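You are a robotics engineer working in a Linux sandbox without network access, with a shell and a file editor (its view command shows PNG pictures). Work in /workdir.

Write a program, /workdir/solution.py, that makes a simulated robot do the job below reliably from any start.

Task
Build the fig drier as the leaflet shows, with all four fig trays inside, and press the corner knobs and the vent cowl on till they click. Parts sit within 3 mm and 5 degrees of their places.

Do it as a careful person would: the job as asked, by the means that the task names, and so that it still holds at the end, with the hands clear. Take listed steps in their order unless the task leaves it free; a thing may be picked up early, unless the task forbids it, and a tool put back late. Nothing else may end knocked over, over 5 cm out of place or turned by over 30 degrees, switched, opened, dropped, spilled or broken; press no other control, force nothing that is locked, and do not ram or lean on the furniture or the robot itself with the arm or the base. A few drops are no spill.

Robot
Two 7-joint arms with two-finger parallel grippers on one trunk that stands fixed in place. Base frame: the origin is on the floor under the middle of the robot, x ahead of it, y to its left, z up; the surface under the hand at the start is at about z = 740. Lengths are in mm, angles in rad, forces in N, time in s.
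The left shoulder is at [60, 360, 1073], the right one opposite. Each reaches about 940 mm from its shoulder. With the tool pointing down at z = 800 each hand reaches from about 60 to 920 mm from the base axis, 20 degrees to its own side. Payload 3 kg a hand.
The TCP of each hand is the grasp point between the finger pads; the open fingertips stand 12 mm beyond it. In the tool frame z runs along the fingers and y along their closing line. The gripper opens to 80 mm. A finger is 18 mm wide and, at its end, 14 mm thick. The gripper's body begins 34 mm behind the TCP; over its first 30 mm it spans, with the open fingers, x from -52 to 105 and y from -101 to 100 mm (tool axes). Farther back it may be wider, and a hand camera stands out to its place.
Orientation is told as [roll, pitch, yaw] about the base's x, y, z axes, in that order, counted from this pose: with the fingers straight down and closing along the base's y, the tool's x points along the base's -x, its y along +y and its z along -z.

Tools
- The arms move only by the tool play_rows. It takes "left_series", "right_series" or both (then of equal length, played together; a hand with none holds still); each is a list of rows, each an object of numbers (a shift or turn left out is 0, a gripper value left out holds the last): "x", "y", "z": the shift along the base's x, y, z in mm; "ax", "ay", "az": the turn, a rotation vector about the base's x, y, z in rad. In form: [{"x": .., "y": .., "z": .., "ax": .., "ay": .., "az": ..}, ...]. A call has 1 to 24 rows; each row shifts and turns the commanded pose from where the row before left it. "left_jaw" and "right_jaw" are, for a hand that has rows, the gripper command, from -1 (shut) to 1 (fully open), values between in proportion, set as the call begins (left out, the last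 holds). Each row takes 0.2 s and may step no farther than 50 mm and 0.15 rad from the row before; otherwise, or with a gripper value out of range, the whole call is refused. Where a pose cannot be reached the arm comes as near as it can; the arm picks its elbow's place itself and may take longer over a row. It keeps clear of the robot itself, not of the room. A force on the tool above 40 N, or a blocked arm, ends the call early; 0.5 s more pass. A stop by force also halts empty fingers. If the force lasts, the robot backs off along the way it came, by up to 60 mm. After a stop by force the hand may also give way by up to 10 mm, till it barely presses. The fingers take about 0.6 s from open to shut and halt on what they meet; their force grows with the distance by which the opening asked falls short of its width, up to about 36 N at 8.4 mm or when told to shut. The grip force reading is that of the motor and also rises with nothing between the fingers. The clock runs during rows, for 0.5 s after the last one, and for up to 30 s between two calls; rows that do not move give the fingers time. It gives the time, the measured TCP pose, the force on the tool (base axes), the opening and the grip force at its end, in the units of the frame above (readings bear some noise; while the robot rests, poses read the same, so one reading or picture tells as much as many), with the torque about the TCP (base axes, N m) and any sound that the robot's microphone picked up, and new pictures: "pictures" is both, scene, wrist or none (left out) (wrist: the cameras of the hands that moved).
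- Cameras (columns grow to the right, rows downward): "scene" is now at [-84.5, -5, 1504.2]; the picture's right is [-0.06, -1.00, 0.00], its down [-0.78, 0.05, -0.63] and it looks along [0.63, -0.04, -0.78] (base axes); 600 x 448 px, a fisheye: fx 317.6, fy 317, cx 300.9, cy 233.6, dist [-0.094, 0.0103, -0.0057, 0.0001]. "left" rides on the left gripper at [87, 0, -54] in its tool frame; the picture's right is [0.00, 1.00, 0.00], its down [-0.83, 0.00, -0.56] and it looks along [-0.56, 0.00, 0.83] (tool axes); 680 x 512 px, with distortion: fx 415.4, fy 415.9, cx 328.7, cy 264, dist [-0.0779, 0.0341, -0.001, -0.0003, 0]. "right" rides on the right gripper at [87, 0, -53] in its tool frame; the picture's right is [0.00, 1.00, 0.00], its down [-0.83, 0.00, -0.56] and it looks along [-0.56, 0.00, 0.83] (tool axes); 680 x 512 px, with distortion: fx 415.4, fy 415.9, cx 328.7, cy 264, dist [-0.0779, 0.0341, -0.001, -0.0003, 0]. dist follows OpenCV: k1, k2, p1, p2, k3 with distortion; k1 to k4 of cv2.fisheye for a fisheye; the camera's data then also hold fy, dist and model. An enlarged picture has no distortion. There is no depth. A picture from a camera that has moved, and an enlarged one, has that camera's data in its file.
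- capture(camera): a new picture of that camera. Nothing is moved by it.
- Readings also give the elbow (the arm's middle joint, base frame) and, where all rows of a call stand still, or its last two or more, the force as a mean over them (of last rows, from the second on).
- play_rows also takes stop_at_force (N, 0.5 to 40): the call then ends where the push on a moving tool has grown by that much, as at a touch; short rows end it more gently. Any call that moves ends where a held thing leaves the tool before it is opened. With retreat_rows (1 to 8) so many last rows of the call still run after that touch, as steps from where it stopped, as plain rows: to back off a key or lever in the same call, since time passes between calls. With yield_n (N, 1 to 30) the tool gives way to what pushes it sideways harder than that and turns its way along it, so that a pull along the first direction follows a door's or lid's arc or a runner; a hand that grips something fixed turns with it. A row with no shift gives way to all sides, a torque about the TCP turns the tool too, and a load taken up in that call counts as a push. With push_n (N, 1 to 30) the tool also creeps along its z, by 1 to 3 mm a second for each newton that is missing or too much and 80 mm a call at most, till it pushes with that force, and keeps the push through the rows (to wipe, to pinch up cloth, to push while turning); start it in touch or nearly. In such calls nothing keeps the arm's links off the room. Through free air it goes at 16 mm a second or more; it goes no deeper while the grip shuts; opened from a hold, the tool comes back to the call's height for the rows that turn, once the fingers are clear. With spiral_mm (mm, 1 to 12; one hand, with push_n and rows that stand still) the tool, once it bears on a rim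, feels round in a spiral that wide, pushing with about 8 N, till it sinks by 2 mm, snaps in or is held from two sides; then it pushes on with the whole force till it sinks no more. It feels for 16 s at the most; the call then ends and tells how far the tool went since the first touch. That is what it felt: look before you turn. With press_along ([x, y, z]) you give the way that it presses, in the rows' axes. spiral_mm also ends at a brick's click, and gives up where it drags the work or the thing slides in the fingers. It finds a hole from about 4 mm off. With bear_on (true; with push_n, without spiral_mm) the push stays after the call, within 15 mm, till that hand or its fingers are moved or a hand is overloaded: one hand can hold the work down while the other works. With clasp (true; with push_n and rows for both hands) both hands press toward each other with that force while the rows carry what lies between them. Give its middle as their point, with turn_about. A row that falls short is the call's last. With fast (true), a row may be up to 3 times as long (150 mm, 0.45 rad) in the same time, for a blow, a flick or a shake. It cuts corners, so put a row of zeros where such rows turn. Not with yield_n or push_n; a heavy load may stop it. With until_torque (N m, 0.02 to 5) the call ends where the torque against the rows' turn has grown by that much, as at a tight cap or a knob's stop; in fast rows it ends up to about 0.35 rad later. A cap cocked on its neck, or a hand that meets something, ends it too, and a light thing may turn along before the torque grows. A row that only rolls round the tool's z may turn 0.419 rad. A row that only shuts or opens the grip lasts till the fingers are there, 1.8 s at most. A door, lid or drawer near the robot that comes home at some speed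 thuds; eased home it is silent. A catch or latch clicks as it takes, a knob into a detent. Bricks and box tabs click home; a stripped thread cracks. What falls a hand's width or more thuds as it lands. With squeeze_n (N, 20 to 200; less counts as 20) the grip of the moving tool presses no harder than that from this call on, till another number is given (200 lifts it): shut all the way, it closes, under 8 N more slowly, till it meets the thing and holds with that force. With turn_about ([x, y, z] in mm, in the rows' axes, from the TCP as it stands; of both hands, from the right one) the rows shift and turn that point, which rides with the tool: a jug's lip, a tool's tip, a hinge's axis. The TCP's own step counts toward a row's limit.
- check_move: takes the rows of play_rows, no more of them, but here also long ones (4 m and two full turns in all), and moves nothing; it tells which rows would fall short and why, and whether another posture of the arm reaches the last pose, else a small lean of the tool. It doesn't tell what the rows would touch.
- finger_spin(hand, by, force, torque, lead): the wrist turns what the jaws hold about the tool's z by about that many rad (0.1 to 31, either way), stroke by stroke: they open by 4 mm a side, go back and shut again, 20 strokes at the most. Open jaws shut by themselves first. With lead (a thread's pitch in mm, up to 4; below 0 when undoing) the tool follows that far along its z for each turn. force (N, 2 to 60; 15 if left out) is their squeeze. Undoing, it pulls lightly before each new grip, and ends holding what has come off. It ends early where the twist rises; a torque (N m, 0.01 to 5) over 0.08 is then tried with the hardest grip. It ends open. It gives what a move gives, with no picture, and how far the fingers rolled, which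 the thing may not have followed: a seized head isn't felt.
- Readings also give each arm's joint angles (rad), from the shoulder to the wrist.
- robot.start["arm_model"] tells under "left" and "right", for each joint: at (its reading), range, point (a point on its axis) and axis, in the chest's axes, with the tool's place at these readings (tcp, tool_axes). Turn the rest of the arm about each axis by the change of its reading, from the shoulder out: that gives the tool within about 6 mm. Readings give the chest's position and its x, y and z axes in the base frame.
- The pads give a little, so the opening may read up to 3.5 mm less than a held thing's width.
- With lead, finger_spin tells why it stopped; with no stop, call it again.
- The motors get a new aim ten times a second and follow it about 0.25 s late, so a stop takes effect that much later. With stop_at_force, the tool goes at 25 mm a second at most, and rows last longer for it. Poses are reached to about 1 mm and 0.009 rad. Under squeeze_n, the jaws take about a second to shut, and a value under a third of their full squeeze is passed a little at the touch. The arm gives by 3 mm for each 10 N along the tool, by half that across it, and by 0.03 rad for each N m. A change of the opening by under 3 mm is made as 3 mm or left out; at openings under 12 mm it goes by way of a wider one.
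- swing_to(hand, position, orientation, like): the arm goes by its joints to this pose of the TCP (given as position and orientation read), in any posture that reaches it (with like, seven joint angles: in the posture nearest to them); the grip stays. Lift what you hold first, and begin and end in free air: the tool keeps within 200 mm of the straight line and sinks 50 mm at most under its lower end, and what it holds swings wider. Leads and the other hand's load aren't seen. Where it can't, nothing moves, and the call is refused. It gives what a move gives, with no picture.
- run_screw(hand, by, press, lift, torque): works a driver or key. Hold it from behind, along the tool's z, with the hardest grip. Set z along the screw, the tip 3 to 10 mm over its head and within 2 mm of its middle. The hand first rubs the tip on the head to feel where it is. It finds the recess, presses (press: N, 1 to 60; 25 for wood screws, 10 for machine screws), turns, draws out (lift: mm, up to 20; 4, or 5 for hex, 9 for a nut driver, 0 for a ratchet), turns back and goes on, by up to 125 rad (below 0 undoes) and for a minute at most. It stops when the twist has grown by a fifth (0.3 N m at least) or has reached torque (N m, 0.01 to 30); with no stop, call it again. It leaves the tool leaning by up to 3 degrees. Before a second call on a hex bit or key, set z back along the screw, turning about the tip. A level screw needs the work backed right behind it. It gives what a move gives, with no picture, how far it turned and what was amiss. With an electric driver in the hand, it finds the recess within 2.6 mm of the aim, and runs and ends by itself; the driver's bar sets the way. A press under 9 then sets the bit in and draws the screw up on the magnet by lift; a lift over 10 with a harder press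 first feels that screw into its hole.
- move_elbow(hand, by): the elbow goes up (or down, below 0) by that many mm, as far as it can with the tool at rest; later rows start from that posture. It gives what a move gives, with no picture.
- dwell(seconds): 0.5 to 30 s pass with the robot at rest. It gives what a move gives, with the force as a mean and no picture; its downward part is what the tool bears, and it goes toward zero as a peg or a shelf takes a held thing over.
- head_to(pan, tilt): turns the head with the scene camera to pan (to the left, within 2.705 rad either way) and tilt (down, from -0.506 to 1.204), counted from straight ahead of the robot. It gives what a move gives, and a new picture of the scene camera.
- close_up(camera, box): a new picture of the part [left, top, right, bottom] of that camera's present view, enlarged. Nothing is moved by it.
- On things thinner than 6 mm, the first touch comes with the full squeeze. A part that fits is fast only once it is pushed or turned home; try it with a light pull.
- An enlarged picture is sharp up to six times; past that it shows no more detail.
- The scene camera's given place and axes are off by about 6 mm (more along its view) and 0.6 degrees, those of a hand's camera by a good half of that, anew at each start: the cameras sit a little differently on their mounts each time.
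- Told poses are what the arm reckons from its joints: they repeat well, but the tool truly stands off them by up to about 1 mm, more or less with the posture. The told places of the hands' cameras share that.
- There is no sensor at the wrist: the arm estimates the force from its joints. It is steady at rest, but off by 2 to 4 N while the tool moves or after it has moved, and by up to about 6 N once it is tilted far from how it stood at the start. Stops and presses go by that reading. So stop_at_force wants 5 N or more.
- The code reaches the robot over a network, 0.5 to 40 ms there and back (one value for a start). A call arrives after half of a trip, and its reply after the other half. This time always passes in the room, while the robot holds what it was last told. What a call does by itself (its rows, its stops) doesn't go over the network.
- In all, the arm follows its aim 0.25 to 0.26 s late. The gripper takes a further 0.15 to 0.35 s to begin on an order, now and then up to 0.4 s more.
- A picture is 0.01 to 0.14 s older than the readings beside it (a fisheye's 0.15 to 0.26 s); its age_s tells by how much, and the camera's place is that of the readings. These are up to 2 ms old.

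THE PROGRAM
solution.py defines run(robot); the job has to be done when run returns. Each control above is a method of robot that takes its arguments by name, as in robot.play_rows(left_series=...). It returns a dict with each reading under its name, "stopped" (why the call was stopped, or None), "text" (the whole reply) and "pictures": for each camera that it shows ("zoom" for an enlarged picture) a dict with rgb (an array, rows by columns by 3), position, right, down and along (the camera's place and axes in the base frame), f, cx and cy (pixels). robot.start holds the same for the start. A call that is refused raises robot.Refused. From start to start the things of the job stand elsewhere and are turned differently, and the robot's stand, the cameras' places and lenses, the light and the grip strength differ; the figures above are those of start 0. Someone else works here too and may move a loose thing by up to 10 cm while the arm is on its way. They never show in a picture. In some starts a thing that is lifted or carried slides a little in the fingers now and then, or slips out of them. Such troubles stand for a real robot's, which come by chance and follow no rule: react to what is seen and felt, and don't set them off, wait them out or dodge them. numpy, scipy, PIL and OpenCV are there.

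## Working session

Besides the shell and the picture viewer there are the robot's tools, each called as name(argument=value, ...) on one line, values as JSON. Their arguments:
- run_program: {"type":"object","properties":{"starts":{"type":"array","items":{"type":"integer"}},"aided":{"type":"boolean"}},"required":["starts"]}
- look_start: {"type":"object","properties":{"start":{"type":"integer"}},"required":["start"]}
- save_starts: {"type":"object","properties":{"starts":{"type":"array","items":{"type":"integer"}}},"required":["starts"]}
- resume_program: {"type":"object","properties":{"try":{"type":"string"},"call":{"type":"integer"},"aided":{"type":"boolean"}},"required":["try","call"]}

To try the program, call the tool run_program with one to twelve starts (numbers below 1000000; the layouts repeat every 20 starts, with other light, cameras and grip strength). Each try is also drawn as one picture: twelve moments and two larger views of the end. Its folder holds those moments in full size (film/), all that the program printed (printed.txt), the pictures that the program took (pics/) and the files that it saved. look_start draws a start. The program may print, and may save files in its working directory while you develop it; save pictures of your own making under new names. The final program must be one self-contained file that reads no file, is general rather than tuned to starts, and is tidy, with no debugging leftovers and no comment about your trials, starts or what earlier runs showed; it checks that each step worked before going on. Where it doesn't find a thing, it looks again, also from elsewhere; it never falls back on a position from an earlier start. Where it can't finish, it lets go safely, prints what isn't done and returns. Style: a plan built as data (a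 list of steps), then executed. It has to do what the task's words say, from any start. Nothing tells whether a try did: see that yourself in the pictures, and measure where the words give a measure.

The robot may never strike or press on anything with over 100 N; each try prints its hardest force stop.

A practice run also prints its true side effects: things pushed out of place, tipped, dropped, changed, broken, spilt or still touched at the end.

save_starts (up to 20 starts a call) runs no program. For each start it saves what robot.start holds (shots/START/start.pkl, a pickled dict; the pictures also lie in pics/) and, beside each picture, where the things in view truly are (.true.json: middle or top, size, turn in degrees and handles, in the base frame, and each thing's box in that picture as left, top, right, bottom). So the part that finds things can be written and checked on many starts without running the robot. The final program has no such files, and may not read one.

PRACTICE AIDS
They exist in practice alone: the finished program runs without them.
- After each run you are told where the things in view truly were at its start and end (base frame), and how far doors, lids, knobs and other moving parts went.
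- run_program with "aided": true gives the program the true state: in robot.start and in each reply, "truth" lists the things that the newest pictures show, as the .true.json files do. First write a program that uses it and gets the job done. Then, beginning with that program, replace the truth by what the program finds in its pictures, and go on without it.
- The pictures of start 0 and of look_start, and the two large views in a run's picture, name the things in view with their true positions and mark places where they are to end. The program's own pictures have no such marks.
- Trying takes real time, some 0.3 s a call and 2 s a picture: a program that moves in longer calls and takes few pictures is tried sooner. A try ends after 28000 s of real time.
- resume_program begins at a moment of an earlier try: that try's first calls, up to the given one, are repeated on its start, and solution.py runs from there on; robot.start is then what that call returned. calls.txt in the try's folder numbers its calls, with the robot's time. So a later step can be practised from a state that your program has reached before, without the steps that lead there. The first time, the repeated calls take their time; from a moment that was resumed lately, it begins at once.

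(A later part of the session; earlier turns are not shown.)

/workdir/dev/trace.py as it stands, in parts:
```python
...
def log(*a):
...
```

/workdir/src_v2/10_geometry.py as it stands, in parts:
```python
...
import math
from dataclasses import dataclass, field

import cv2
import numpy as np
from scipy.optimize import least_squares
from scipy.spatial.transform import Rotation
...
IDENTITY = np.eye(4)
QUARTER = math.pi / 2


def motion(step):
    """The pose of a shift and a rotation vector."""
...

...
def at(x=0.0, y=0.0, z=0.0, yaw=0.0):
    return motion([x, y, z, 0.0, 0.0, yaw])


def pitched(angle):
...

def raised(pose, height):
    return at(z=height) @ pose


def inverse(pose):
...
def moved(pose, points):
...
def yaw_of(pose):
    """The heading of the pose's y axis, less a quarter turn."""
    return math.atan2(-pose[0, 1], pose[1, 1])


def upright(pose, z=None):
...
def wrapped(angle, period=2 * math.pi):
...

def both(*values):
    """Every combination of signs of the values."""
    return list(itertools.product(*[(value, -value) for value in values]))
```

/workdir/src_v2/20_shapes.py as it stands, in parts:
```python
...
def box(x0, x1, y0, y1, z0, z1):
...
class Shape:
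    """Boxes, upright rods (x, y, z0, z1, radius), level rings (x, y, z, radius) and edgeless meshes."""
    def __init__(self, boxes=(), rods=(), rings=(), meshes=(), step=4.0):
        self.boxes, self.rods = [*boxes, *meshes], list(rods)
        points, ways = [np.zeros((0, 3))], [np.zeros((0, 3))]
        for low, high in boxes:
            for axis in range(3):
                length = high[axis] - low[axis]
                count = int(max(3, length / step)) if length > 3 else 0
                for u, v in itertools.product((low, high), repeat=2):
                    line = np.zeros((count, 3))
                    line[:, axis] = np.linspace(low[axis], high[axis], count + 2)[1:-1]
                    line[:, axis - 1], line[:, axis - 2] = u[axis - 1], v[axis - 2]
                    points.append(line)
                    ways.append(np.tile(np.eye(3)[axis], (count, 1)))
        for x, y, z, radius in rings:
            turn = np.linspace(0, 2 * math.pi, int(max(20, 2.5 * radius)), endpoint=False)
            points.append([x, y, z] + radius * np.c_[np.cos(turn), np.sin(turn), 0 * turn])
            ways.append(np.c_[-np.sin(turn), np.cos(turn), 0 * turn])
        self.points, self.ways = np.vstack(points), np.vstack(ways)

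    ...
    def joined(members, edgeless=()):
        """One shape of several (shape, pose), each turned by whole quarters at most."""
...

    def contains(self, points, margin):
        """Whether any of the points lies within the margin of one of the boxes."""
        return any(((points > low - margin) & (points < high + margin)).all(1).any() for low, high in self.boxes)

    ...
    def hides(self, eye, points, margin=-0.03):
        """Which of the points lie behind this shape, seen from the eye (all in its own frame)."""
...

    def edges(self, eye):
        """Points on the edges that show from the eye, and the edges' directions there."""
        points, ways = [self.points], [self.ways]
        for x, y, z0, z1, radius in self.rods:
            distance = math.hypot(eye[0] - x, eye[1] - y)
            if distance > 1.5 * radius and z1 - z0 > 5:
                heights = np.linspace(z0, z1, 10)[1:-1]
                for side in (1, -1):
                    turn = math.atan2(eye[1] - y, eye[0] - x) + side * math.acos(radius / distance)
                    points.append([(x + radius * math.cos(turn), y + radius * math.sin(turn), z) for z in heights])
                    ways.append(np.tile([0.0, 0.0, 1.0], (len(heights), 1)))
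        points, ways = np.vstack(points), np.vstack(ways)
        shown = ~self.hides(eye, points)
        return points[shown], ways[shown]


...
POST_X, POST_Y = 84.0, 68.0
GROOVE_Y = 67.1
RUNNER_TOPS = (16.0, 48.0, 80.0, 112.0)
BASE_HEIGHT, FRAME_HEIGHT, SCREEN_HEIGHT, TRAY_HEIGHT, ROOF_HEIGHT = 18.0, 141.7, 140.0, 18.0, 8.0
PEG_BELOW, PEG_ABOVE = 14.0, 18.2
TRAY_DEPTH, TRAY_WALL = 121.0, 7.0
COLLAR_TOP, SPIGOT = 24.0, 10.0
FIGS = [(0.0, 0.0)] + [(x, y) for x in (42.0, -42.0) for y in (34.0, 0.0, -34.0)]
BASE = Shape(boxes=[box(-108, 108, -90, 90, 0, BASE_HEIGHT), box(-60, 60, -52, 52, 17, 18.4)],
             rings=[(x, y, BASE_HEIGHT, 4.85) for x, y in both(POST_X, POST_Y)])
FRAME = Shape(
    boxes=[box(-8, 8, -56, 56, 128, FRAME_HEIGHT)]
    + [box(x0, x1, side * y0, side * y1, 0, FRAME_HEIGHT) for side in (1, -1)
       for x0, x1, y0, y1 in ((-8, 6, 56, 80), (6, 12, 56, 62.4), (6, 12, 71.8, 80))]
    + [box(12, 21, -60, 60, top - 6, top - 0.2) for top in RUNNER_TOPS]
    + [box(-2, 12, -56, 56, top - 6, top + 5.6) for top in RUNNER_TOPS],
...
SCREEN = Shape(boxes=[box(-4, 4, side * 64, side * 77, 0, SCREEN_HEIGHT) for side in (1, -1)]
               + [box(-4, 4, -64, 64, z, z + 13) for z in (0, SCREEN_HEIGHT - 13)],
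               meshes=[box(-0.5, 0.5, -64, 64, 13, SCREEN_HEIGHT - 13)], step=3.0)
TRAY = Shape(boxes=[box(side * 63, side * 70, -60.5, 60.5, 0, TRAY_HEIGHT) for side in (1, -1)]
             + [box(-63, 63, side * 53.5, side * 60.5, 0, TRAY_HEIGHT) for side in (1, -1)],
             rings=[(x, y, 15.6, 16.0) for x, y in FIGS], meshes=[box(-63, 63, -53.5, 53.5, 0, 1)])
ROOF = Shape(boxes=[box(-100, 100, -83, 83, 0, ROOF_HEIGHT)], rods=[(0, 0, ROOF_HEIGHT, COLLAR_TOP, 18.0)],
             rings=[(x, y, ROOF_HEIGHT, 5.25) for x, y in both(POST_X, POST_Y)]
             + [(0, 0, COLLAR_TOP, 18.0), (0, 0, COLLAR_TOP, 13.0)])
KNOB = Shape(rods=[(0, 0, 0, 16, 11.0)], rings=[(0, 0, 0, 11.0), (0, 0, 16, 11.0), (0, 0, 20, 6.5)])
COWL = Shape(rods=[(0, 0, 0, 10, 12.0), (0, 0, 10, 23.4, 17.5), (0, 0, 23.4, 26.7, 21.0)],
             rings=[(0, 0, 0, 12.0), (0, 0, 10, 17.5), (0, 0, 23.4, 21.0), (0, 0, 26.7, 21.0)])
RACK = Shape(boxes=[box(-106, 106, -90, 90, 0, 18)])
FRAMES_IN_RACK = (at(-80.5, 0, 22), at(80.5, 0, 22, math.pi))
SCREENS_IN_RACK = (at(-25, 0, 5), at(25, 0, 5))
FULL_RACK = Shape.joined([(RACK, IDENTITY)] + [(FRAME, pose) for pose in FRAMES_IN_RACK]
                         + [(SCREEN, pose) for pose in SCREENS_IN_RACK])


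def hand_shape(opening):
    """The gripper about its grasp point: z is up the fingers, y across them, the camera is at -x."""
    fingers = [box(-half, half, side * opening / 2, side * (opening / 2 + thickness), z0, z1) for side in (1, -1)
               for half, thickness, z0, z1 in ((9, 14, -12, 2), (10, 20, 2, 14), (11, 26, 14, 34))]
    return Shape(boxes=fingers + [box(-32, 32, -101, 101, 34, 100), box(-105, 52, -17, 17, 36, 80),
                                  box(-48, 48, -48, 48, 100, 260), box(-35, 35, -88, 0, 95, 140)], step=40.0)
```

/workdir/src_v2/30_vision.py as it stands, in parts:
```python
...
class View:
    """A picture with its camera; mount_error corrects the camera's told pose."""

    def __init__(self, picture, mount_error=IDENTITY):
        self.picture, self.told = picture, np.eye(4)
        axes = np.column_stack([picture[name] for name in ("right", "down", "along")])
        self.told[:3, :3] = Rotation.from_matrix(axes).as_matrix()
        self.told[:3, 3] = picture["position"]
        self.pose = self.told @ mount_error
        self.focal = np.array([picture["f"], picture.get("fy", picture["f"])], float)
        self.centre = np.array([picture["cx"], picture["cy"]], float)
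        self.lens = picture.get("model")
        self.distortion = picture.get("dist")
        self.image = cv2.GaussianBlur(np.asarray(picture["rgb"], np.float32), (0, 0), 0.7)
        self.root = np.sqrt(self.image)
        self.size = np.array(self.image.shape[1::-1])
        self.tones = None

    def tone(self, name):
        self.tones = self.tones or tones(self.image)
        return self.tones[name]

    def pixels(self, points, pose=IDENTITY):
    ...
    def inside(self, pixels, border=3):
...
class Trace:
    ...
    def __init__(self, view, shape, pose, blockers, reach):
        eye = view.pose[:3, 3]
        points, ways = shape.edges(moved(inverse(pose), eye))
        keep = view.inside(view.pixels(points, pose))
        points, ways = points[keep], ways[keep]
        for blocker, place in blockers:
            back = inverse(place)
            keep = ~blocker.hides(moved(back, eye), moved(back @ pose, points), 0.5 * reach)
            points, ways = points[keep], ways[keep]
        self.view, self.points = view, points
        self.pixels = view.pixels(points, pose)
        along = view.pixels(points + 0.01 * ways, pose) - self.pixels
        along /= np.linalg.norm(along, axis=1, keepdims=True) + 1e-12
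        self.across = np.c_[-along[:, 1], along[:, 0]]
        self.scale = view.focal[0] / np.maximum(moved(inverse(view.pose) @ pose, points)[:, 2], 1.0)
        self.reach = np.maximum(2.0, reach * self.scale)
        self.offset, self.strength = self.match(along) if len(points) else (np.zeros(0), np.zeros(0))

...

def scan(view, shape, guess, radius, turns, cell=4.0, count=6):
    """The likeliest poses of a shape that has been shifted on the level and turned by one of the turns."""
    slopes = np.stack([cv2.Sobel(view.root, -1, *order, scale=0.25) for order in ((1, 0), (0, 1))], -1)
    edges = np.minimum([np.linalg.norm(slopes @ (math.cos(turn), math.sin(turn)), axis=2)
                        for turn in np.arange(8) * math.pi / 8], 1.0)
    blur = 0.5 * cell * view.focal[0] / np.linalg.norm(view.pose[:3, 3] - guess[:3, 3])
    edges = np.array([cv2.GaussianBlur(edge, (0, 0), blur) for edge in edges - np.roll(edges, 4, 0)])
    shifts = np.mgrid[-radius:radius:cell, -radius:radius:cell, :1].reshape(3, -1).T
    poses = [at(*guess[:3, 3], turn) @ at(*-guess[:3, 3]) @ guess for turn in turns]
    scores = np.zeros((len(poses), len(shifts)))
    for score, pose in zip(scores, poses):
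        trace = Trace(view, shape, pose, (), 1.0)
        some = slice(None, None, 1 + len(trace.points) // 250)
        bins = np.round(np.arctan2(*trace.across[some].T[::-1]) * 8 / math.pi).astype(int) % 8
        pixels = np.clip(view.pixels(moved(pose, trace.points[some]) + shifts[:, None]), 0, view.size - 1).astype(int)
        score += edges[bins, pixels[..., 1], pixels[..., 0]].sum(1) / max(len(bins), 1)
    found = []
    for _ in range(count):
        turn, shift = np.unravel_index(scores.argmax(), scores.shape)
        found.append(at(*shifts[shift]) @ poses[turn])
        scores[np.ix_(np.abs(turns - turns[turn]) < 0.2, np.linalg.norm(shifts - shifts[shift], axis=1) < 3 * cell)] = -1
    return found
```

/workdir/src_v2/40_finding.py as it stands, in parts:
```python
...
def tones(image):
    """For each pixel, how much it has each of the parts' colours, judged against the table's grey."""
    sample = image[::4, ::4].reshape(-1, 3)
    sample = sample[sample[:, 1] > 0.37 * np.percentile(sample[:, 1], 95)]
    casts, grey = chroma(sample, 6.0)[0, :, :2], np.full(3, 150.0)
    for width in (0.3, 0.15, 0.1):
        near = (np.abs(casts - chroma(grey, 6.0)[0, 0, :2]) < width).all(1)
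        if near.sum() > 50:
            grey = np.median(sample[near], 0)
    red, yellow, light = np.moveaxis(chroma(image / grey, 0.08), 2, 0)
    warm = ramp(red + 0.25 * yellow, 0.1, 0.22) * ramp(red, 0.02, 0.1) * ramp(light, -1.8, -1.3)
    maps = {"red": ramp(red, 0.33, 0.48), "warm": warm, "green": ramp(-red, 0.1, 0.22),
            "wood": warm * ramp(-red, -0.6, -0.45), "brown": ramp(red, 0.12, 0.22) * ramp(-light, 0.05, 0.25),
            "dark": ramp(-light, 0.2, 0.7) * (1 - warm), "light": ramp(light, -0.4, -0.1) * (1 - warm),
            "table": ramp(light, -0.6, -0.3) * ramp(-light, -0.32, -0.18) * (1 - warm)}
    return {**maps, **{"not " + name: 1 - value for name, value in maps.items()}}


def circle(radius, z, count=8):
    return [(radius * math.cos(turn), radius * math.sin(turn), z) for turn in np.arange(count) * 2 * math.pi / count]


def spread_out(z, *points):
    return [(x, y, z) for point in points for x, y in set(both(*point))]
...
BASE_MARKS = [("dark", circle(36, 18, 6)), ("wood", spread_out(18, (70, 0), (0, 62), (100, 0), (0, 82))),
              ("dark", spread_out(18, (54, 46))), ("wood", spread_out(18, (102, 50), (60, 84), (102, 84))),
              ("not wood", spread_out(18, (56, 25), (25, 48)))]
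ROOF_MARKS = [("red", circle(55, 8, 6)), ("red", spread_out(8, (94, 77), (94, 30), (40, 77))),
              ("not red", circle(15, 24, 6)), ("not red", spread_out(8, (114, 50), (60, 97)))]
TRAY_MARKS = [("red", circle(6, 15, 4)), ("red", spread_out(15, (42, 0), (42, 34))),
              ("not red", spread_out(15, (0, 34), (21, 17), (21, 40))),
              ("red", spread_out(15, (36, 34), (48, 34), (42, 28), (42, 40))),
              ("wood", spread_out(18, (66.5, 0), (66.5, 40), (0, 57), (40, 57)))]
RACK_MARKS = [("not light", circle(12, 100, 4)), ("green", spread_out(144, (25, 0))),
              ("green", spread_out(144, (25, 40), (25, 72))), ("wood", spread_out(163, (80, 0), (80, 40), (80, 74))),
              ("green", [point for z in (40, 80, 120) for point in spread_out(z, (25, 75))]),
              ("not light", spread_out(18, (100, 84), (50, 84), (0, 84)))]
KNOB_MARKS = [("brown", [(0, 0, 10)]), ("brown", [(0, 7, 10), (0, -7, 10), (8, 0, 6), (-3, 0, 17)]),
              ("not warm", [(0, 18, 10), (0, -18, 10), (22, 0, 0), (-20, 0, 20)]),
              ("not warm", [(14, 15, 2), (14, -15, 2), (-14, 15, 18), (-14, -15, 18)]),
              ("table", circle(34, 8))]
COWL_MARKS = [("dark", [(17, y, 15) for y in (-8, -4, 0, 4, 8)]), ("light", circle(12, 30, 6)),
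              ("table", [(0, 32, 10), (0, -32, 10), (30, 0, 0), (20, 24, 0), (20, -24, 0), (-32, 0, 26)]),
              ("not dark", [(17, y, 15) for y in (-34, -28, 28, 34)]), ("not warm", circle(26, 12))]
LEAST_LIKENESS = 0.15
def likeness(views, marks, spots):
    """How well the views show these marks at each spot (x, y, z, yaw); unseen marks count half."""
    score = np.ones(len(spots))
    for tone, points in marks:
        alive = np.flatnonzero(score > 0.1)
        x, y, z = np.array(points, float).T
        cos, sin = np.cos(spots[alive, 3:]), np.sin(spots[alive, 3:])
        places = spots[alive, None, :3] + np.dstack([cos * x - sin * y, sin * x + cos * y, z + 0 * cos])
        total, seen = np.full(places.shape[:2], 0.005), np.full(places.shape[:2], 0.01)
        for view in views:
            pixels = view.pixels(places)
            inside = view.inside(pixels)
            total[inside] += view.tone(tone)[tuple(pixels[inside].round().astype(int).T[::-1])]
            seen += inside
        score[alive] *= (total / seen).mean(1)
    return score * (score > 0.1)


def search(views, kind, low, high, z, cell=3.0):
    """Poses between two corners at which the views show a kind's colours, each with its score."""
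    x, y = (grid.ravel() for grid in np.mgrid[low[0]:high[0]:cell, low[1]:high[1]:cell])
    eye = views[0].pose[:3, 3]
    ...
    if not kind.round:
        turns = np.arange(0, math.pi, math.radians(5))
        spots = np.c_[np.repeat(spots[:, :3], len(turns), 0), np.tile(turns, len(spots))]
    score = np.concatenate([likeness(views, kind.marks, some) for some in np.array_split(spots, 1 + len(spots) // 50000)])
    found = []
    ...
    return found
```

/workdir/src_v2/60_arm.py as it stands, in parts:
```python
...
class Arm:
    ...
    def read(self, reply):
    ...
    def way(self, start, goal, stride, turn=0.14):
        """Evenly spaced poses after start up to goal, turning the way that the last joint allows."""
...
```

View /workdir/pics/m.png

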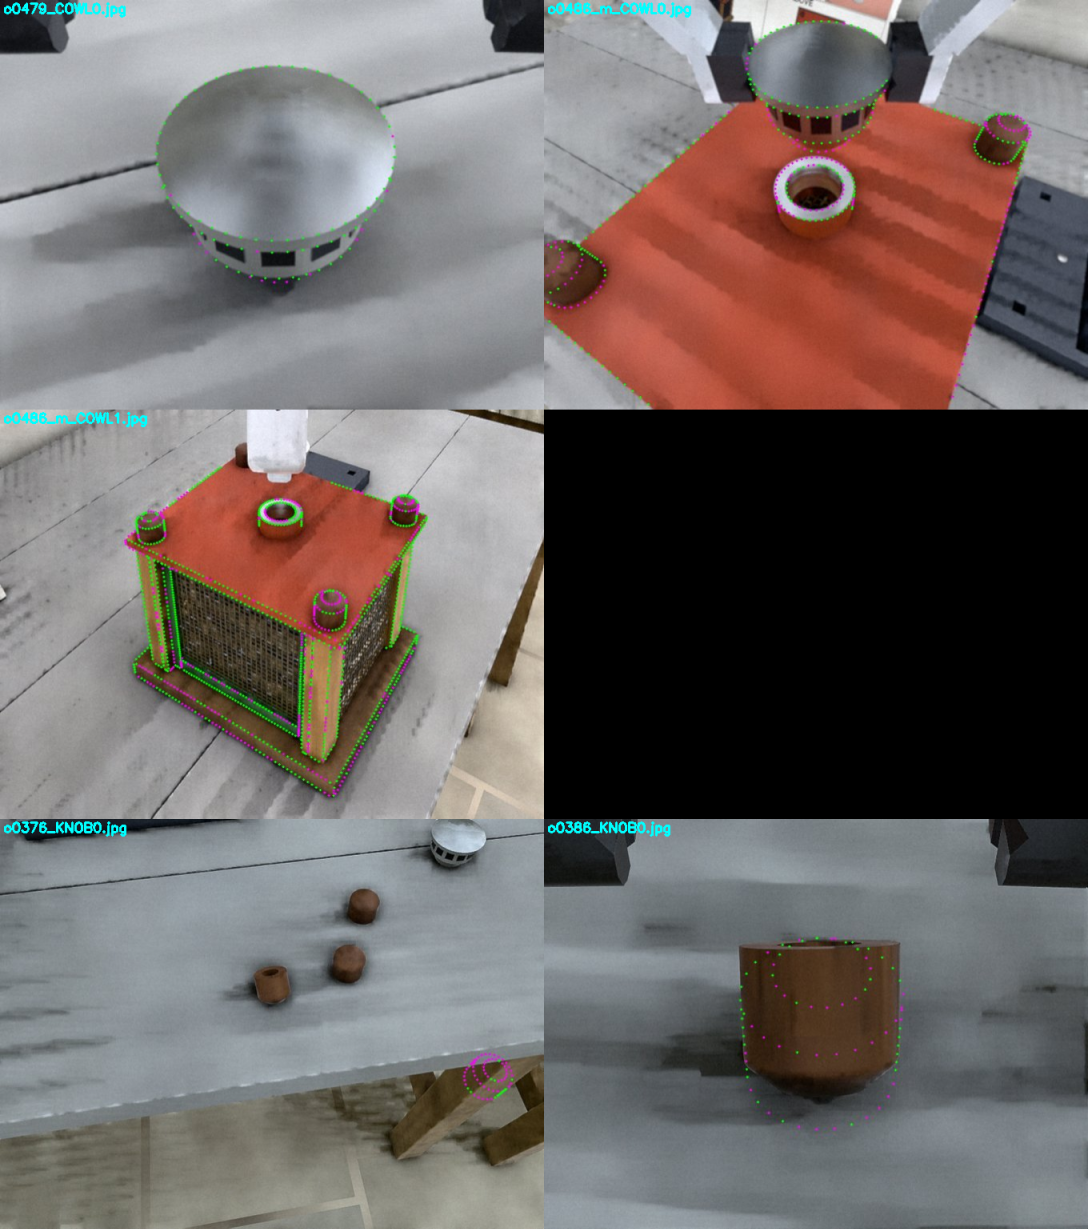

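```bash
cd /workdir && python3 - <<'EOF'
import re
def sub(path, old, new, count=1):
    s = open(path).read()
    assert old in s, (path, old[:60])
    open(path, 'w').write(s.replace(old, new, count))

# ---------------- geometry
g = 'src/10_geometry.py'
sub(g, "from dataclasses import dataclass, field\n", "from dataclasses import dataclass, field\nfrom functools import cached_property, lru_cache\n")
sub(g, "from scipy.optimize", "from scipy import ndimage\nfrom scipy.optimize")
sub(g, "QUARTER = math.pi / 2\n", "UP = np.array([0.0, 0.0, 1.0])\nQUARTER = math.pi / 2\n")
sub(g, """    return motion([x, y, z, 0.0, 0.0, yaw])
""", """    cos, sin = math.cos(yaw), math.sin(yaw)
    return np.array([[cos, -sin, 0.0, x], [sin, cos, 0.0, y], [0.0, 0.0, 1.0, z], [0.0, 0.0, 0.0, 1.0]])
""")
sub(g, """def raised(pose, height):
    return at(z=height) @ pose
""", """def rolled(angle):
    return motion([0.0, 0.0, 0.0, angle, 0.0, 0.0])


def raised(pose, height):
    return at(z=height) @ pose


def backed(pose, distance):
    \"\"\"The pose shifted along its own z.\"\"\"
    return pose @ at(z=distance)
""")
sub(g, """    \"\"\"The heading of the pose's y axis, less a quarter turn.\"\"\"
    return math.atan2(-pose[0, 1], pose[1, 1])
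""", """    \"\"\"The turn about z that is left when the pose is set upright the shortest way.\"\"\"
    return math.atan2(pose[1, 0] - pose[0, 1], pose[0, 0] + pose[1, 1])


def tilt_of(pose):
    return math.acos(max(-1.0, min(1.0, pose[2, 2])))
""")
sub(g, """def both(*values):""", """def turns(count):
    return np.arange(count) * 2 * math.pi / count


def circle(radius, z, count=8):
    return [(radius * math.cos(turn), radius * math.sin(turn), z) for turn in turns(count)]


def both(*values):""")

# ---------------- shapes
s = open('src/20_shapes.py').read()
a, b = s.index("    def contains(self"), s.index("    def edges(self")
s = s[:a] + '''    @cached_property
    def skin(self):
        """Points all over the surface."""
        points = [np.zeros((0, 3))]
        for low, high in self.boxes:
            grid = np.array(list(itertools.product(*map(np.linspace, low, high, 2 + (high - low).astype(int) // 8))))
            points.append(grid[((grid == low) | (grid == high)).any(1)])
        for x, y, z0, z1, radius in self.rods:
            points += [np.add(circle(share * radius, z, 16), (x, y, 0))
                       for share, z in ((0.5, z0), (1, z0), (1, (z0 + z1) / 2), (1, z1), (0.5, z1))]
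        return np.vstack(points)

    @cached_property
    def bounds(self):
        return np.array([self.skin.min(0), self.skin.max(0)])

    def lowest(self, pose):
        return float((self.skin @ pose[2, :3]).min() + pose[2, 3])

    def gap(self, points):
        """How far the nearest of the points lies outside the shape's level outline."""
        return float((np.abs(points[..., :2]) - np.abs(self.bounds[:, :2]).max(0)).max(-1).min())

    def spans(self, origins, rays, margin):
        """For each box and rod, after how many of their lengths the rays enter it and leave it."""
        origins, rays = np.atleast_2d(origins).T.copy(), np.atleast_2d(rays).T.copy()
        rays[np.abs(rays) < 1e-6] = 1e-6
        for low, high in self.boxes:
            a, b = (low[:, None] - margin - origins) / rays, (high[:, None] + margin - origins) / rays
            yield np.minimum(a, b).max(0), np.maximum(a, b).min(0)
        for x, y, z0, z1, radius in self.rods:
            offset = origins[:2] - [[x], [y]]
            square = (rays[:2] ** 2).sum(0)
            middle = -(rays[:2] * offset).sum(0) / square
            half = np.sqrt(np.maximum(middle ** 2 - ((offset ** 2).sum(0) - (radius + margin) ** 2) / square, 0))
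            a, b = (z0 - margin - origins[2]) / rays[2], (z1 + margin - origins[2]) / rays[2]
            yield np.maximum(middle - half, np.minimum(a, b)), np.minimum(middle + half, np.maximum(a, b))

    def depth(self, eye, points, margin=-0.03):
        """The share of the way from the eye to each point after which the shape is met (all in its own frame)."""
        nearest = np.full(len(points), np.inf)
        for enter, leave in self.spans(eye, points - eye, margin):
            nearest = np.where((enter < leave) & (leave > 0), np.minimum(nearest, enter), nearest)
        return nearest

    def escape(self, pose, way, points, margin):
        """How far the shape has to go that way from a pose until it is past all of the points."""
        back = inverse(pose)
        return max(float(leave[enter < leave].max(initial=0.0))
                   for enter, leave in self.spans(moved(back, points), -back[:3, :3] @ way, margin))

''' + s[b:]
s = s.replace("shown = ~self.hides(eye, points)", "shown = self.depth(eye, points) >= 1")
s = s.replace("""            turn = np.linspace(0, 2 * math.pi, int(max(20, 2.5 * radius)), endpoint=False)""", """            turn = turns(int(max(20, 2.5 * radius)))""")
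s = s.replace("""KNOB = Shape(rods=[(0, 0, 0, 16, 11.0)], rings=[(0, 0, 0, 11.0), (0, 0, 16, 11.0), (0, 0, 20, 6.5)])""",
"""KNOB = Shape(rods=[(0, 0, 0, 16, 11.0), (0, 0, 16, 20, 6.4)],
             rings=[(0, 0, 0, 11.0), (0, 0, 0, 4.85), (0, 0, 16, 11.0), (0, 0, 20, 6.5)])""")
s = s.replace("""(0, 0, 10, 23.4, 17.5), (0, 0, 23.4, 26.7, 21.0)],""", """(0, 0, 10, 23.4, 17.5), (0, 0, 23.4, 26.7, 21.0), (0, 0, 31, 35, 3.0)],""")
s = s.replace("""FULL_RACK = Shape.joined([(RACK, IDENTITY)] + [(FRAME, pose) for pose in FRAMES_IN_RACK]
                         + [(SCREEN, pose) for pose in SCREENS_IN_RACK])


def hand_shape""", """FULL_RACK = Shape.joined([(RACK, IDENTITY)] + [(FRAME, pose) for pose in FRAMES_IN_RACK]
                         + [(SCREEN, pose) for pose in SCREENS_IN_RACK])
FINGERTIP = 12.0    # beyond the grasp point
FINGER_BACK = 53.0  # from the grasp point to the back of a fully open finger


@lru_cache(maxsize=None)
def hand_shape""")
s = s.replace("""    return Shape(boxes=fingers + [box(-32, 32, -101, 101, 34, 100), box(-105, 52, -17, 17, 36, 80),
                                  box(-48, 48, -48, 48, 100, 260), box(-35, 35, -88, 0, 95, 140)], step=40.0)""",
"""    return Shape(meshes=fingers + [box(-32, 32, -101, 101, 34, 100), box(-105, 52, -17, 17, 36, 80),
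                                   box(-48, 48, -48, 48, 100, 260), box(-35, 35, -88, 0, 95, 140)])""")
s = s.replace("((9, 14, -12, 2), (10, 20", "((9, 14, -FINGERTIP, 2), (10, 20")
open('src/20_shapes.py', 'w').write(s)

# ---------------- vision
v = 'src/30_vision.py'
sub(v, '''    """A picture with its camera; mount_error corrects the camera's told pose."""

    def __init__(self, picture, mount_error=IDENTITY):
        self.picture, self.told = picture, np.eye(4)''', '''    """A picture with its camera; mount_error corrects the camera's told pose, hands are (shape, pose) in its way."""

    def __init__(self, picture, mount_error=IDENTITY, hands=()):
        self.picture, self.hands, self.told = picture, list(hands), np.eye(4)''')
sub(v, '''        self.tones = None

    def tone(self, name):
        self.tones = self.tones or tones(self.image)
        return self.tones[name]
''', '''
    @cached_property
    def tones(self):
        return tones(self.image)

    def depth(self, blockers, points, margin):
        """The share of the way to each point after which one of the blockers or hands is met."""
        ends = np.vstack([self.pose[:3, 3], points])
        nearest = np.full(len(points), np.inf)
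        for shape, pose in (*self.hands, *blockers):
            local = moved(inverse(pose), ends)
            nearest = np.minimum(nearest, shape.depth(local[0], local[1:], margin))
        return nearest
''')
sub(v, '''        eye = view.pose[:3, 3]
        points, ways = shape.edges(moved(inverse(pose), eye))
        keep = view.inside(view.pixels(points, pose))
        points, ways = points[keep], ways[keep]
        for blocker, place in blockers:
            back = inverse(place)
            keep = ~blocker.hides(moved(back, eye), moved(back @ pose, points), 0.5 * reach)
            points, ways = points[keep], ways[keep]
''', '''        points, ways = shape.edges(moved(inverse(pose), view.pose[:3, 3]))
        keep = view.inside(view.pixels(points, pose)) & (view.depth(blockers, moved(pose, points), 0.5 * reach) >= 1)
        points, ways = points[keep], ways[keep]
''')
sub(v, "def scan(view, shape, guess, radius, turns, cell=4.0, count=6):\n    \"\"\"The likeliest poses of a shape that has been shifted on the level and turned by one of the turns.\"\"\"",
       "def scan(view, shape, guess, radius, cell=4.0, count=6):\n    \"\"\"The likeliest poses of a shape that has been shifted on the level and turned a little.\"\"\"")
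sub(v, "    poses = [at(*guess[:3, 3], turn) @ at(*-guess[:3, 3]) @ guess for turn in turns]", "    yaws = np.linspace(-0.5, 0.5, 21)\n    poses = [guess @ at(yaw=yaw) for yaw in yaws]")
sub(v, "np.abs(turns - turns[turn]) < 0.2", "np.abs(yaws - yaws[turn]) < 0.2")

# ---------------- finding
f = 'src/40_finding.py'
sub(f, '''def circle(radius, z, count=8):
    return [(radius * math.cos(turn), radius * math.sin(turn), z) for turn in np.arange(count) * 2 * math.pi / count]


''', '')
sub(f, "view.tone(tone)[", "view.tones[tone][")
sub(f, '''        turns = np.arange(0, math.pi, math.radians(5))
        spots = np.c_[np.repeat(spots[:, :3], len(turns), 0), np.tile(turns, len(spots))]''', '''        spots = np.c_[np.repeat(spots[:, :3], 36, 0), np.tile(turns(36) / 2, len(spots))]''')
sub(f, '''    return {**maps,''', '''    maps["metal"] = (1 - maps["table"]) * (1 - warm)
    return {**maps,''')
open(f, 'a').write('''# ---------------------------------------------------------------- finding a fallen part, however it lies

CELL = 4.0


def line(start, end, count):
    return list(np.linspace(start, end, count))


def ball(radius, z):
    ways = np.array([way for way in itertools.product((-1, 0, 1), repeat=3) if any(way)])
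    return list(radius * ways / np.linalg.norm(ways, axis=1, keepdims=True) + (0, 0, z))


# Colours that fill a part's body, and where.
FRAME_CORE = [("wood", line((2, 68, -8), (2, 68, 152), 12) + line((2, -68, -8), (2, -68, 152), 12)
               + line((0, -48, 135), (0, 48, 135), 7)
               + [point for top in RUNNER_TOPS for point in line((9, -44, top - 2), (9, 44, top - 2), 5)])]
SCREEN_CORE = [("green", [point for y in (70.5, -70.5) for point in line((0, y, 6), (0, y, 134), 10)]
                + [point for z in (6.5, 133.5) for point in line((0, -57, z), (0, 57, z), 9)])]
TRAY_CORE = [("wood", spread_out(10, (66.5, 0), (66.5, 28), (66.5, 57), (0, 57), (22, 57), (44, 57))),
             ("red", [(x, y, 13) for x, y in FIGS])]
KNOB_CORE = [("brown", ball(6, 10)), ("not brown", ball(24, 10))]
COWL_CORE = [("metal", ball(9, 19)), ("not metal", ball(36, 19))]


def evidence(views, blockers, names, low, high):
    """For each of these colours, a grid between two corners of how well all the views show it in each cell."""
    grid = np.mgrid[tuple(map(slice, low, high, [CELL] * 3))].astype(np.float32)
    points = grid.reshape(3, -1).T
    sums, seen = {name: np.zeros(len(points)) for name in names}, np.zeros(len(points))
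    for view in views:
        columns, rows = np.mgrid[1:view.size[0]:3, 1:view.size[1]:3]
        rays = np.c_[(np.c_[columns.ravel(), rows.ravel()] - view.centre) / view.focal, np.ones(rows.size)]
        known = view.depth(blockers, moved(view.pose, rays), 1.0).reshape(rows.shape)
        pixels = view.pixels(points)
        shown = np.flatnonzero(view.inside(pixels))
        column, row = pixels[shown].round().astype(int).T
        behind = known[column // 3, row // 3] - moved(inverse(view.pose), points[shown])[:, 2]
        for name, total in sums.items():
            value = view.tones[name][row, column] * np.where(np.isfinite(behind), 0.6, 1.0)
            total[shown] += (behind > 0) * np.log((value + 0.1) / 0.5)
        seen[shown] += behind > 0
    return {name: ((0.5 * np.exp(total / len(views)) - 0.1) * np.minimum(seen / 2, 1)).reshape(grid.shape[1:])
            for name, total in sums.items()}


def likeliest(views, blockers, kind, low, high, count=3):
    """The poses between two corners in which a kind's body best fills what shows its colours in all the views."""
    random = np.random.default_rng(0)
    grids = evidence(views, blockers, {name.removeprefix("not ") for name, _ in kind.core}, low, high)
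    name, points = kind.core[0]
    weights = grids[name].ravel() ** 4 + 1e-9
    cells = np.unravel_index(random.choice(weights.size, 40000, p=weights / weights.sum()), grids[name].shape)
    spins = Rotation.from_rotvec(np.outer(random.uniform(0, 2 * math.pi, 40000), UP))
    turned = spins * Rotation.from_matrix(random.choice(kind.flips, 40000)[:, :3, :3])
    turned = Rotation.from_rotvec(random.normal(size=(40000, 3)) * random.uniform(0, 1, (40000, 1)) ** 2) * turned
    middles = low + CELL * np.transpose(cells) - turned.apply(random.choice(points, 40000) - kind.middle)

    def merit(middles, turned):
        product = 1.0
        for name, points in kind.core:
            places = middles[:, :, None] + turned.as_matrix() @ (points - kind.middle).T
            values = ndimage.map_coordinates(smooth[name.removeprefix("not ")],
                                             (places.swapaxes(0, 1) - low[:, None, None]) / CELL, order=1).mean(1)
            product = product * (1 - values if name.startswith("not ") else values)
        return product

    def best_of_each(size, most):
        order = np.argsort(-merits)
        return order[np.sort(np.unique(middles[order] // size, axis=0, return_index=True)[1])[:most]]

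    for blur, most in ((1.5, 800), (1.0, 200), (0.5, 60)):
        smooth = {name: ndimage.gaussian_filter(grid, blur) for name, grid in grids.items()}
        merits = merit(middles, turned)
        keep = best_of_each(4 * blur, most)
        middles, turned, merits = middles[keep], turned[keep], merits[keep]
        for size in np.geomspace(5 * blur, blur, 50):
            steps = random.normal(size=(2, len(keep), 3)) * size
            trial = middles + steps[0], Rotation.from_rotvec(steps[1] / 80) * turned
            gain = merit(*trial) - merits
            middles[gain > 0], merits = trial[0][gain > 0], merits + np.maximum(gain, 0)
            turned = Rotation.from_rotvec(steps[1] / 80 * (gain > 0)[:, None]) * turned
    found = []
    while len(found) < count and merits.max() > LEAST_LIKENESS:
        best = merits.argmax()
        found.append(motion([*middles[best], *turned[best].as_rotvec() * (not kind.round)]) @ at(*-kind.middle))
        merits = merits * (np.linalg.norm(middles - middles[best], axis=1) > 20)
    return found


''')
EOF
cat > src/50_kinds.py <<'EOF'
# ---------------------------------------------------------------- the parts of the kit

CLEAR_SIGHT = 0.42


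@dataclass(eq=False)
class Grip:
    """A way to hold a part."""
    pose: np.ndarray     # the hand's, in the part's frame
    width: float         # between the fingers
    opening: int         # of the fingers as they come to it
    seats: bool = False  # whether the part can be built in from it
    pinch: bool = False  # whether just the fingertips get hold
    cost: float = 0.0


@dataclass(eq=False)
class Kind:
    """How a kind of part looks, how it is held and how it goes in."""
    name: str
    count: int
    shape: Shape
    marks: list = None                           # its colours, if it stands on the table
    core: list = None                            # and those by which it is found when it has fallen
    flips: list = field(default_factory=lambda: [IDENTITY])  # turns that leave the latter much the same
    spins: int = 2                               # in how many turns about its z it is just the same
    spacing: float = 150.0                       # how near two of them can lie
    grips: list = field(default_factory=list)
    play: tuple = (3.0, 0.8, 3.0, 0.02, 0.05, 0.01)  # in the fingers, along and about the hand's axes
    entries: list = field(default_factory=list)  # ways into its seat: its poses, counted from the seat
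    hover: np.ndarray = field(default_factory=lambda: at(z=12))  # where it waits, counted from the way's start
    last: np.ndarray = field(default_factory=at)  # its pose as it is let go, counted from the seat
    clear_sight: float = CLEAR_SIGHT             # the least agreement in a hand's camera
    least_agreement: float = 0.25                # and in a search
    least_merit: float = 0.1
    room: float = 10.0                           # that it needs beside the drier to be picked up

    @property
    def round(self):
        return self.spins > 4

    @property
    def middle(self):
        return self.shape.bounds.mean(0)

    @property
    def top(self):
        """The middle of the face by which it is pressed down."""
        return UP * self.shape.skin[np.abs(self.shape.skin[:, :2]).max(1) < 20, 2].max()

    def spun(self, pose):
        return [pose @ at(yaw=turn) for turn in turns(self.spins)]


def leaning(grips):
    """The grips, and the same with the hand leaning about the fingers' closing line, which gives more reach."""
    return grips + [Grip(backed(grip.pose, 6 * abs(lean)) @ pitched(lean), grip.width, grip.opening, cost=200 * abs(lean))
                    for size in (0.1, 0.2, 0.3, 0.4, 0.5) for lean in (size, -size) for grip in grips]


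def round_grips(height, reach, width):
    """Across the axis at this height, from straight above to straight below."""
    return [Grip(backed(at(z=height) @ pitched(lean), reach + min(3.5, 6 * abs(lean))), width, width + 20,
                 seats=abs(lean) < 0.31, cost=200 * abs(lean)) for lean in 0.15 * np.arange(-20, 22)]


def rail_grips(offsets, height, width):
    """Across the top rail, from its middle toward the camera's end."""
    return leaning([Grip(at(0, side * offset, height, -side * QUARTER), width, width + 22, seats=True, cost=2 * offset)
                    for offset in offsets for side in (1, -1)])


def side_grips(x, y, width):
    """Across the thickness of an upright side."""
    return [Grip(at(x, side * y, z) @ rolled(-side * QUARTER) @ at(yaw=yaw), width, width + 26, cost=100)
            for z in (40, 70) for side in (1, -1) for yaw in (QUARTER, -QUARTER)]


def pinches(face, x, bars):
    """Across bars (y, z, width, whether upright) from the face toward +x or -x, with the fingertips at x."""
    return [Grip(backed(at(x, y, z) @ pitched(face * QUARTER), FINGERTIP) @ at(yaw=turn + QUARTER * (not standing)),
                 width, width + 14, pinch=True, cost=200 + 0.3 * math.hypot(y, z - 70))
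            for y, z, width, standing in bars for turn in (0, math.pi)]


def straight_entry(height, depth):
    return [[at(z=height + 3), at(z=height - depth)]]


def leaning_entry(side):
    """A screen has no chamfer: one corner dips into its groove, then the edge, then the screen is set upright."""
    return [at(side * across, along, FRAME_HEIGHT - depth) @ motion([0, 0, 0, -rake, side * lean, 0]) @ at(-4 * side, -77)
            for across, along, depth, lean, rake in ((2.0, 75.0, -3.0, 0.2, 0.03), (2.0, 75.0, 2.0, 0.2, 0.03),
                                                     (2.0, 78.2, 2.0, 0.2, 0.03), (2.0, 78.2, 2.0, 0.2, 0.0),
                                                     (4.7, 78.0, 2.5, 0.2, 0.0), (4.7, 77.5, 4.5, 0.1, 0.0),
                                                     (4.2, 77.0, 8.0, 0.0, 0.0))]


def toppled(*tilts):
    return [IDENTITY, pitched(math.pi)] + [at(yaw=yaw) @ pitched(tilt) for tilt in tilts for yaw in turns(10)]


FLAT_FLIPS = [pitched(QUARTER) @ rolled(roll) @ at(yaw=yaw) for roll in turns(4) for yaw in turns(2)]
TRAY_GRIPS = leaning([Grip(at(0, 57, 17, yaw), TRAY_WALL, 28, seats=True) for yaw in (0, math.pi)]
                     + [Grip(at(66.5, 17, 17, yaw), TRAY_WALL, 20, cost=150) for yaw in (QUARTER, -QUARTER)])
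FRAME_GRIPS = (rail_grips((20, 40), 136, 16) + side_grips(2, 78, 20)
               + pinches(-1, -3.5, [(y, z, 24, True) for y in (68, -68) for z in (30, 70, 110)] + [(0, 135, 14, False)])
               + pinches(1, 13, [(y, z, 38, False) for y in (0, 35, -35) for z in (29, 61, 93)]))
SCREEN_BARS = [(y, z, 13, True) for y in (70.5, -70.5) for z in (30, 70, 110)] \
    + [(y, z, 13, False) for y in (0, 40, -40) for z in (6.5, 133.5)]
SCREEN_GRIPS = rail_grips((0, 15, 30), 140, 8) + side_grips(0, 77, 8) + pinches(1, 1.5, SCREEN_BARS)
ROUND_PLAY = (1.0, 0.8, 1.5, 0.005, 0.03, 0.005)

BASES = Kind("drier base", 1, BASE, BASE_MARKS, BASE_MARKS[:4])
RACKS = Kind("rack", 1, RACK, RACK_MARKS, least_agreement=0.1, least_merit=0.04)
ROOFS = Kind("drier roof", 1, ROOF, ROOF_MARKS, ROOF_MARKS[:2] + ROOF_MARKS[3:], [IDENTITY, at(yaw=QUARTER)],
             grips=leaning([Grip(at(z=22.5, yaw=yaw), 36, 60, seats=True) for yaw in (0, QUARTER)]),
             play=(1.0, 0.8, 2.0, 0.02, 0.05, 0.05), entries=straight_entry(PEG_ABOVE, 6))
TRAYS = Kind("fig tray", 4, TRAY, TRAY_MARKS, TRAY_CORE, [IDENTITY, at(yaw=QUARTER)], spacing=100, grips=TRAY_GRIPS,
             play=(3.0, 0.8, 3.0, 0.05, 0.05, 0.02), entries=[[at(y=152, z=4), at(y=112, z=4)]],
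             hover=at(y=22, z=12), last=at(y=42))
KNOBS = Kind("corner knob", 4, KNOB, KNOB_MARKS, KNOB_CORE, toppled(QUARTER, 2.45), 24, 24, round_grips(10, 5, 22),
             ROUND_PLAY, straight_entry(PEG_ABOVE - ROOF_HEIGHT, 5), clear_sight=0.3, least_merit=0.2, room=55)
COWLS = Kind("vent cowl", 1, COWL, COWL_MARKS, COWL_CORE, toppled(1.2, 2.7), 24, 40, round_grips(25, 3, 42),
             ROUND_PLAY, straight_entry(SPIGOT, 5), clear_sight=0.3, least_merit=0.12, room=45)
FRAMES = Kind("side frame", 2, FRAME, None, FRAME_CORE, FLAT_FLIPS, 1, grips=FRAME_GRIPS,
              entries=straight_entry(PEG_BELOW, 6))
SCREENS = Kind("fly screen", 2, SCREEN, None, SCREEN_CORE, FLAT_FLIPS[:4:2], grips=SCREEN_GRIPS,
               entries=[leaning_entry(1), leaning_entry(-1)])
ON_TABLE = (ROOFS, BASES, RACKS, TRAYS, KNOBS, COWLS)

# Where the parts belong, in the base's frame; its +y is the front.
EAVES = BASE_HEIGHT + FRAME_HEIGHT
FRAME_SEATS = [at(POST_X, 0, BASE_HEIGHT, math.pi), at(-POST_X, 0, BASE_HEIGHT)]
BACK_SEAT, FRONT_SEAT = (at(0, y, BASE_HEIGHT, QUARTER) for y in (-GROOVE_Y, GROOVE_Y))
TRAY_SEATS = [at(z=BASE_HEIGHT + top) for top in RUNNER_TOPS]
ROOF_SEAT = at(z=EAVES)
KNOB_SEATS = [at(x, y, EAVES + ROOF_HEIGHT) for x, y in both(POST_X, POST_Y)]
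COWL_SEAT = at(z=EAVES + COLLAR_TOP - SPIGOT)


@dataclass(eq=False)
class Part:
    """A part with its last known pose."""
    kind: Kind
    pose: np.ndarray
    holder: "Part" = None     # the rack or the base that it sits in
    seat: np.ndarray = None   # its pose on that holder
    lost: bool = False        # it is no longer at its pose and has to be looked for
    stray: bool = False       # it was lost and may lie any way up
    doubts: int = 0           # how often it was not to be had at its pose
    clicked: bool = False

    def points(self):
        return moved(self.pose, self.kind.shape.skin)

    def note(self, pose):
        """Notes a new pose, turned as like the old one as the part's symmetry allows."""
        turn = yaw_of(inverse(pose) @ self.pose)
        self.pose = pose @ at(yaw=turn if self.kind.round else turn - wrapped(turn, 2 * math.pi / self.kind.spins))


EOF
```

```text
(no output)
```

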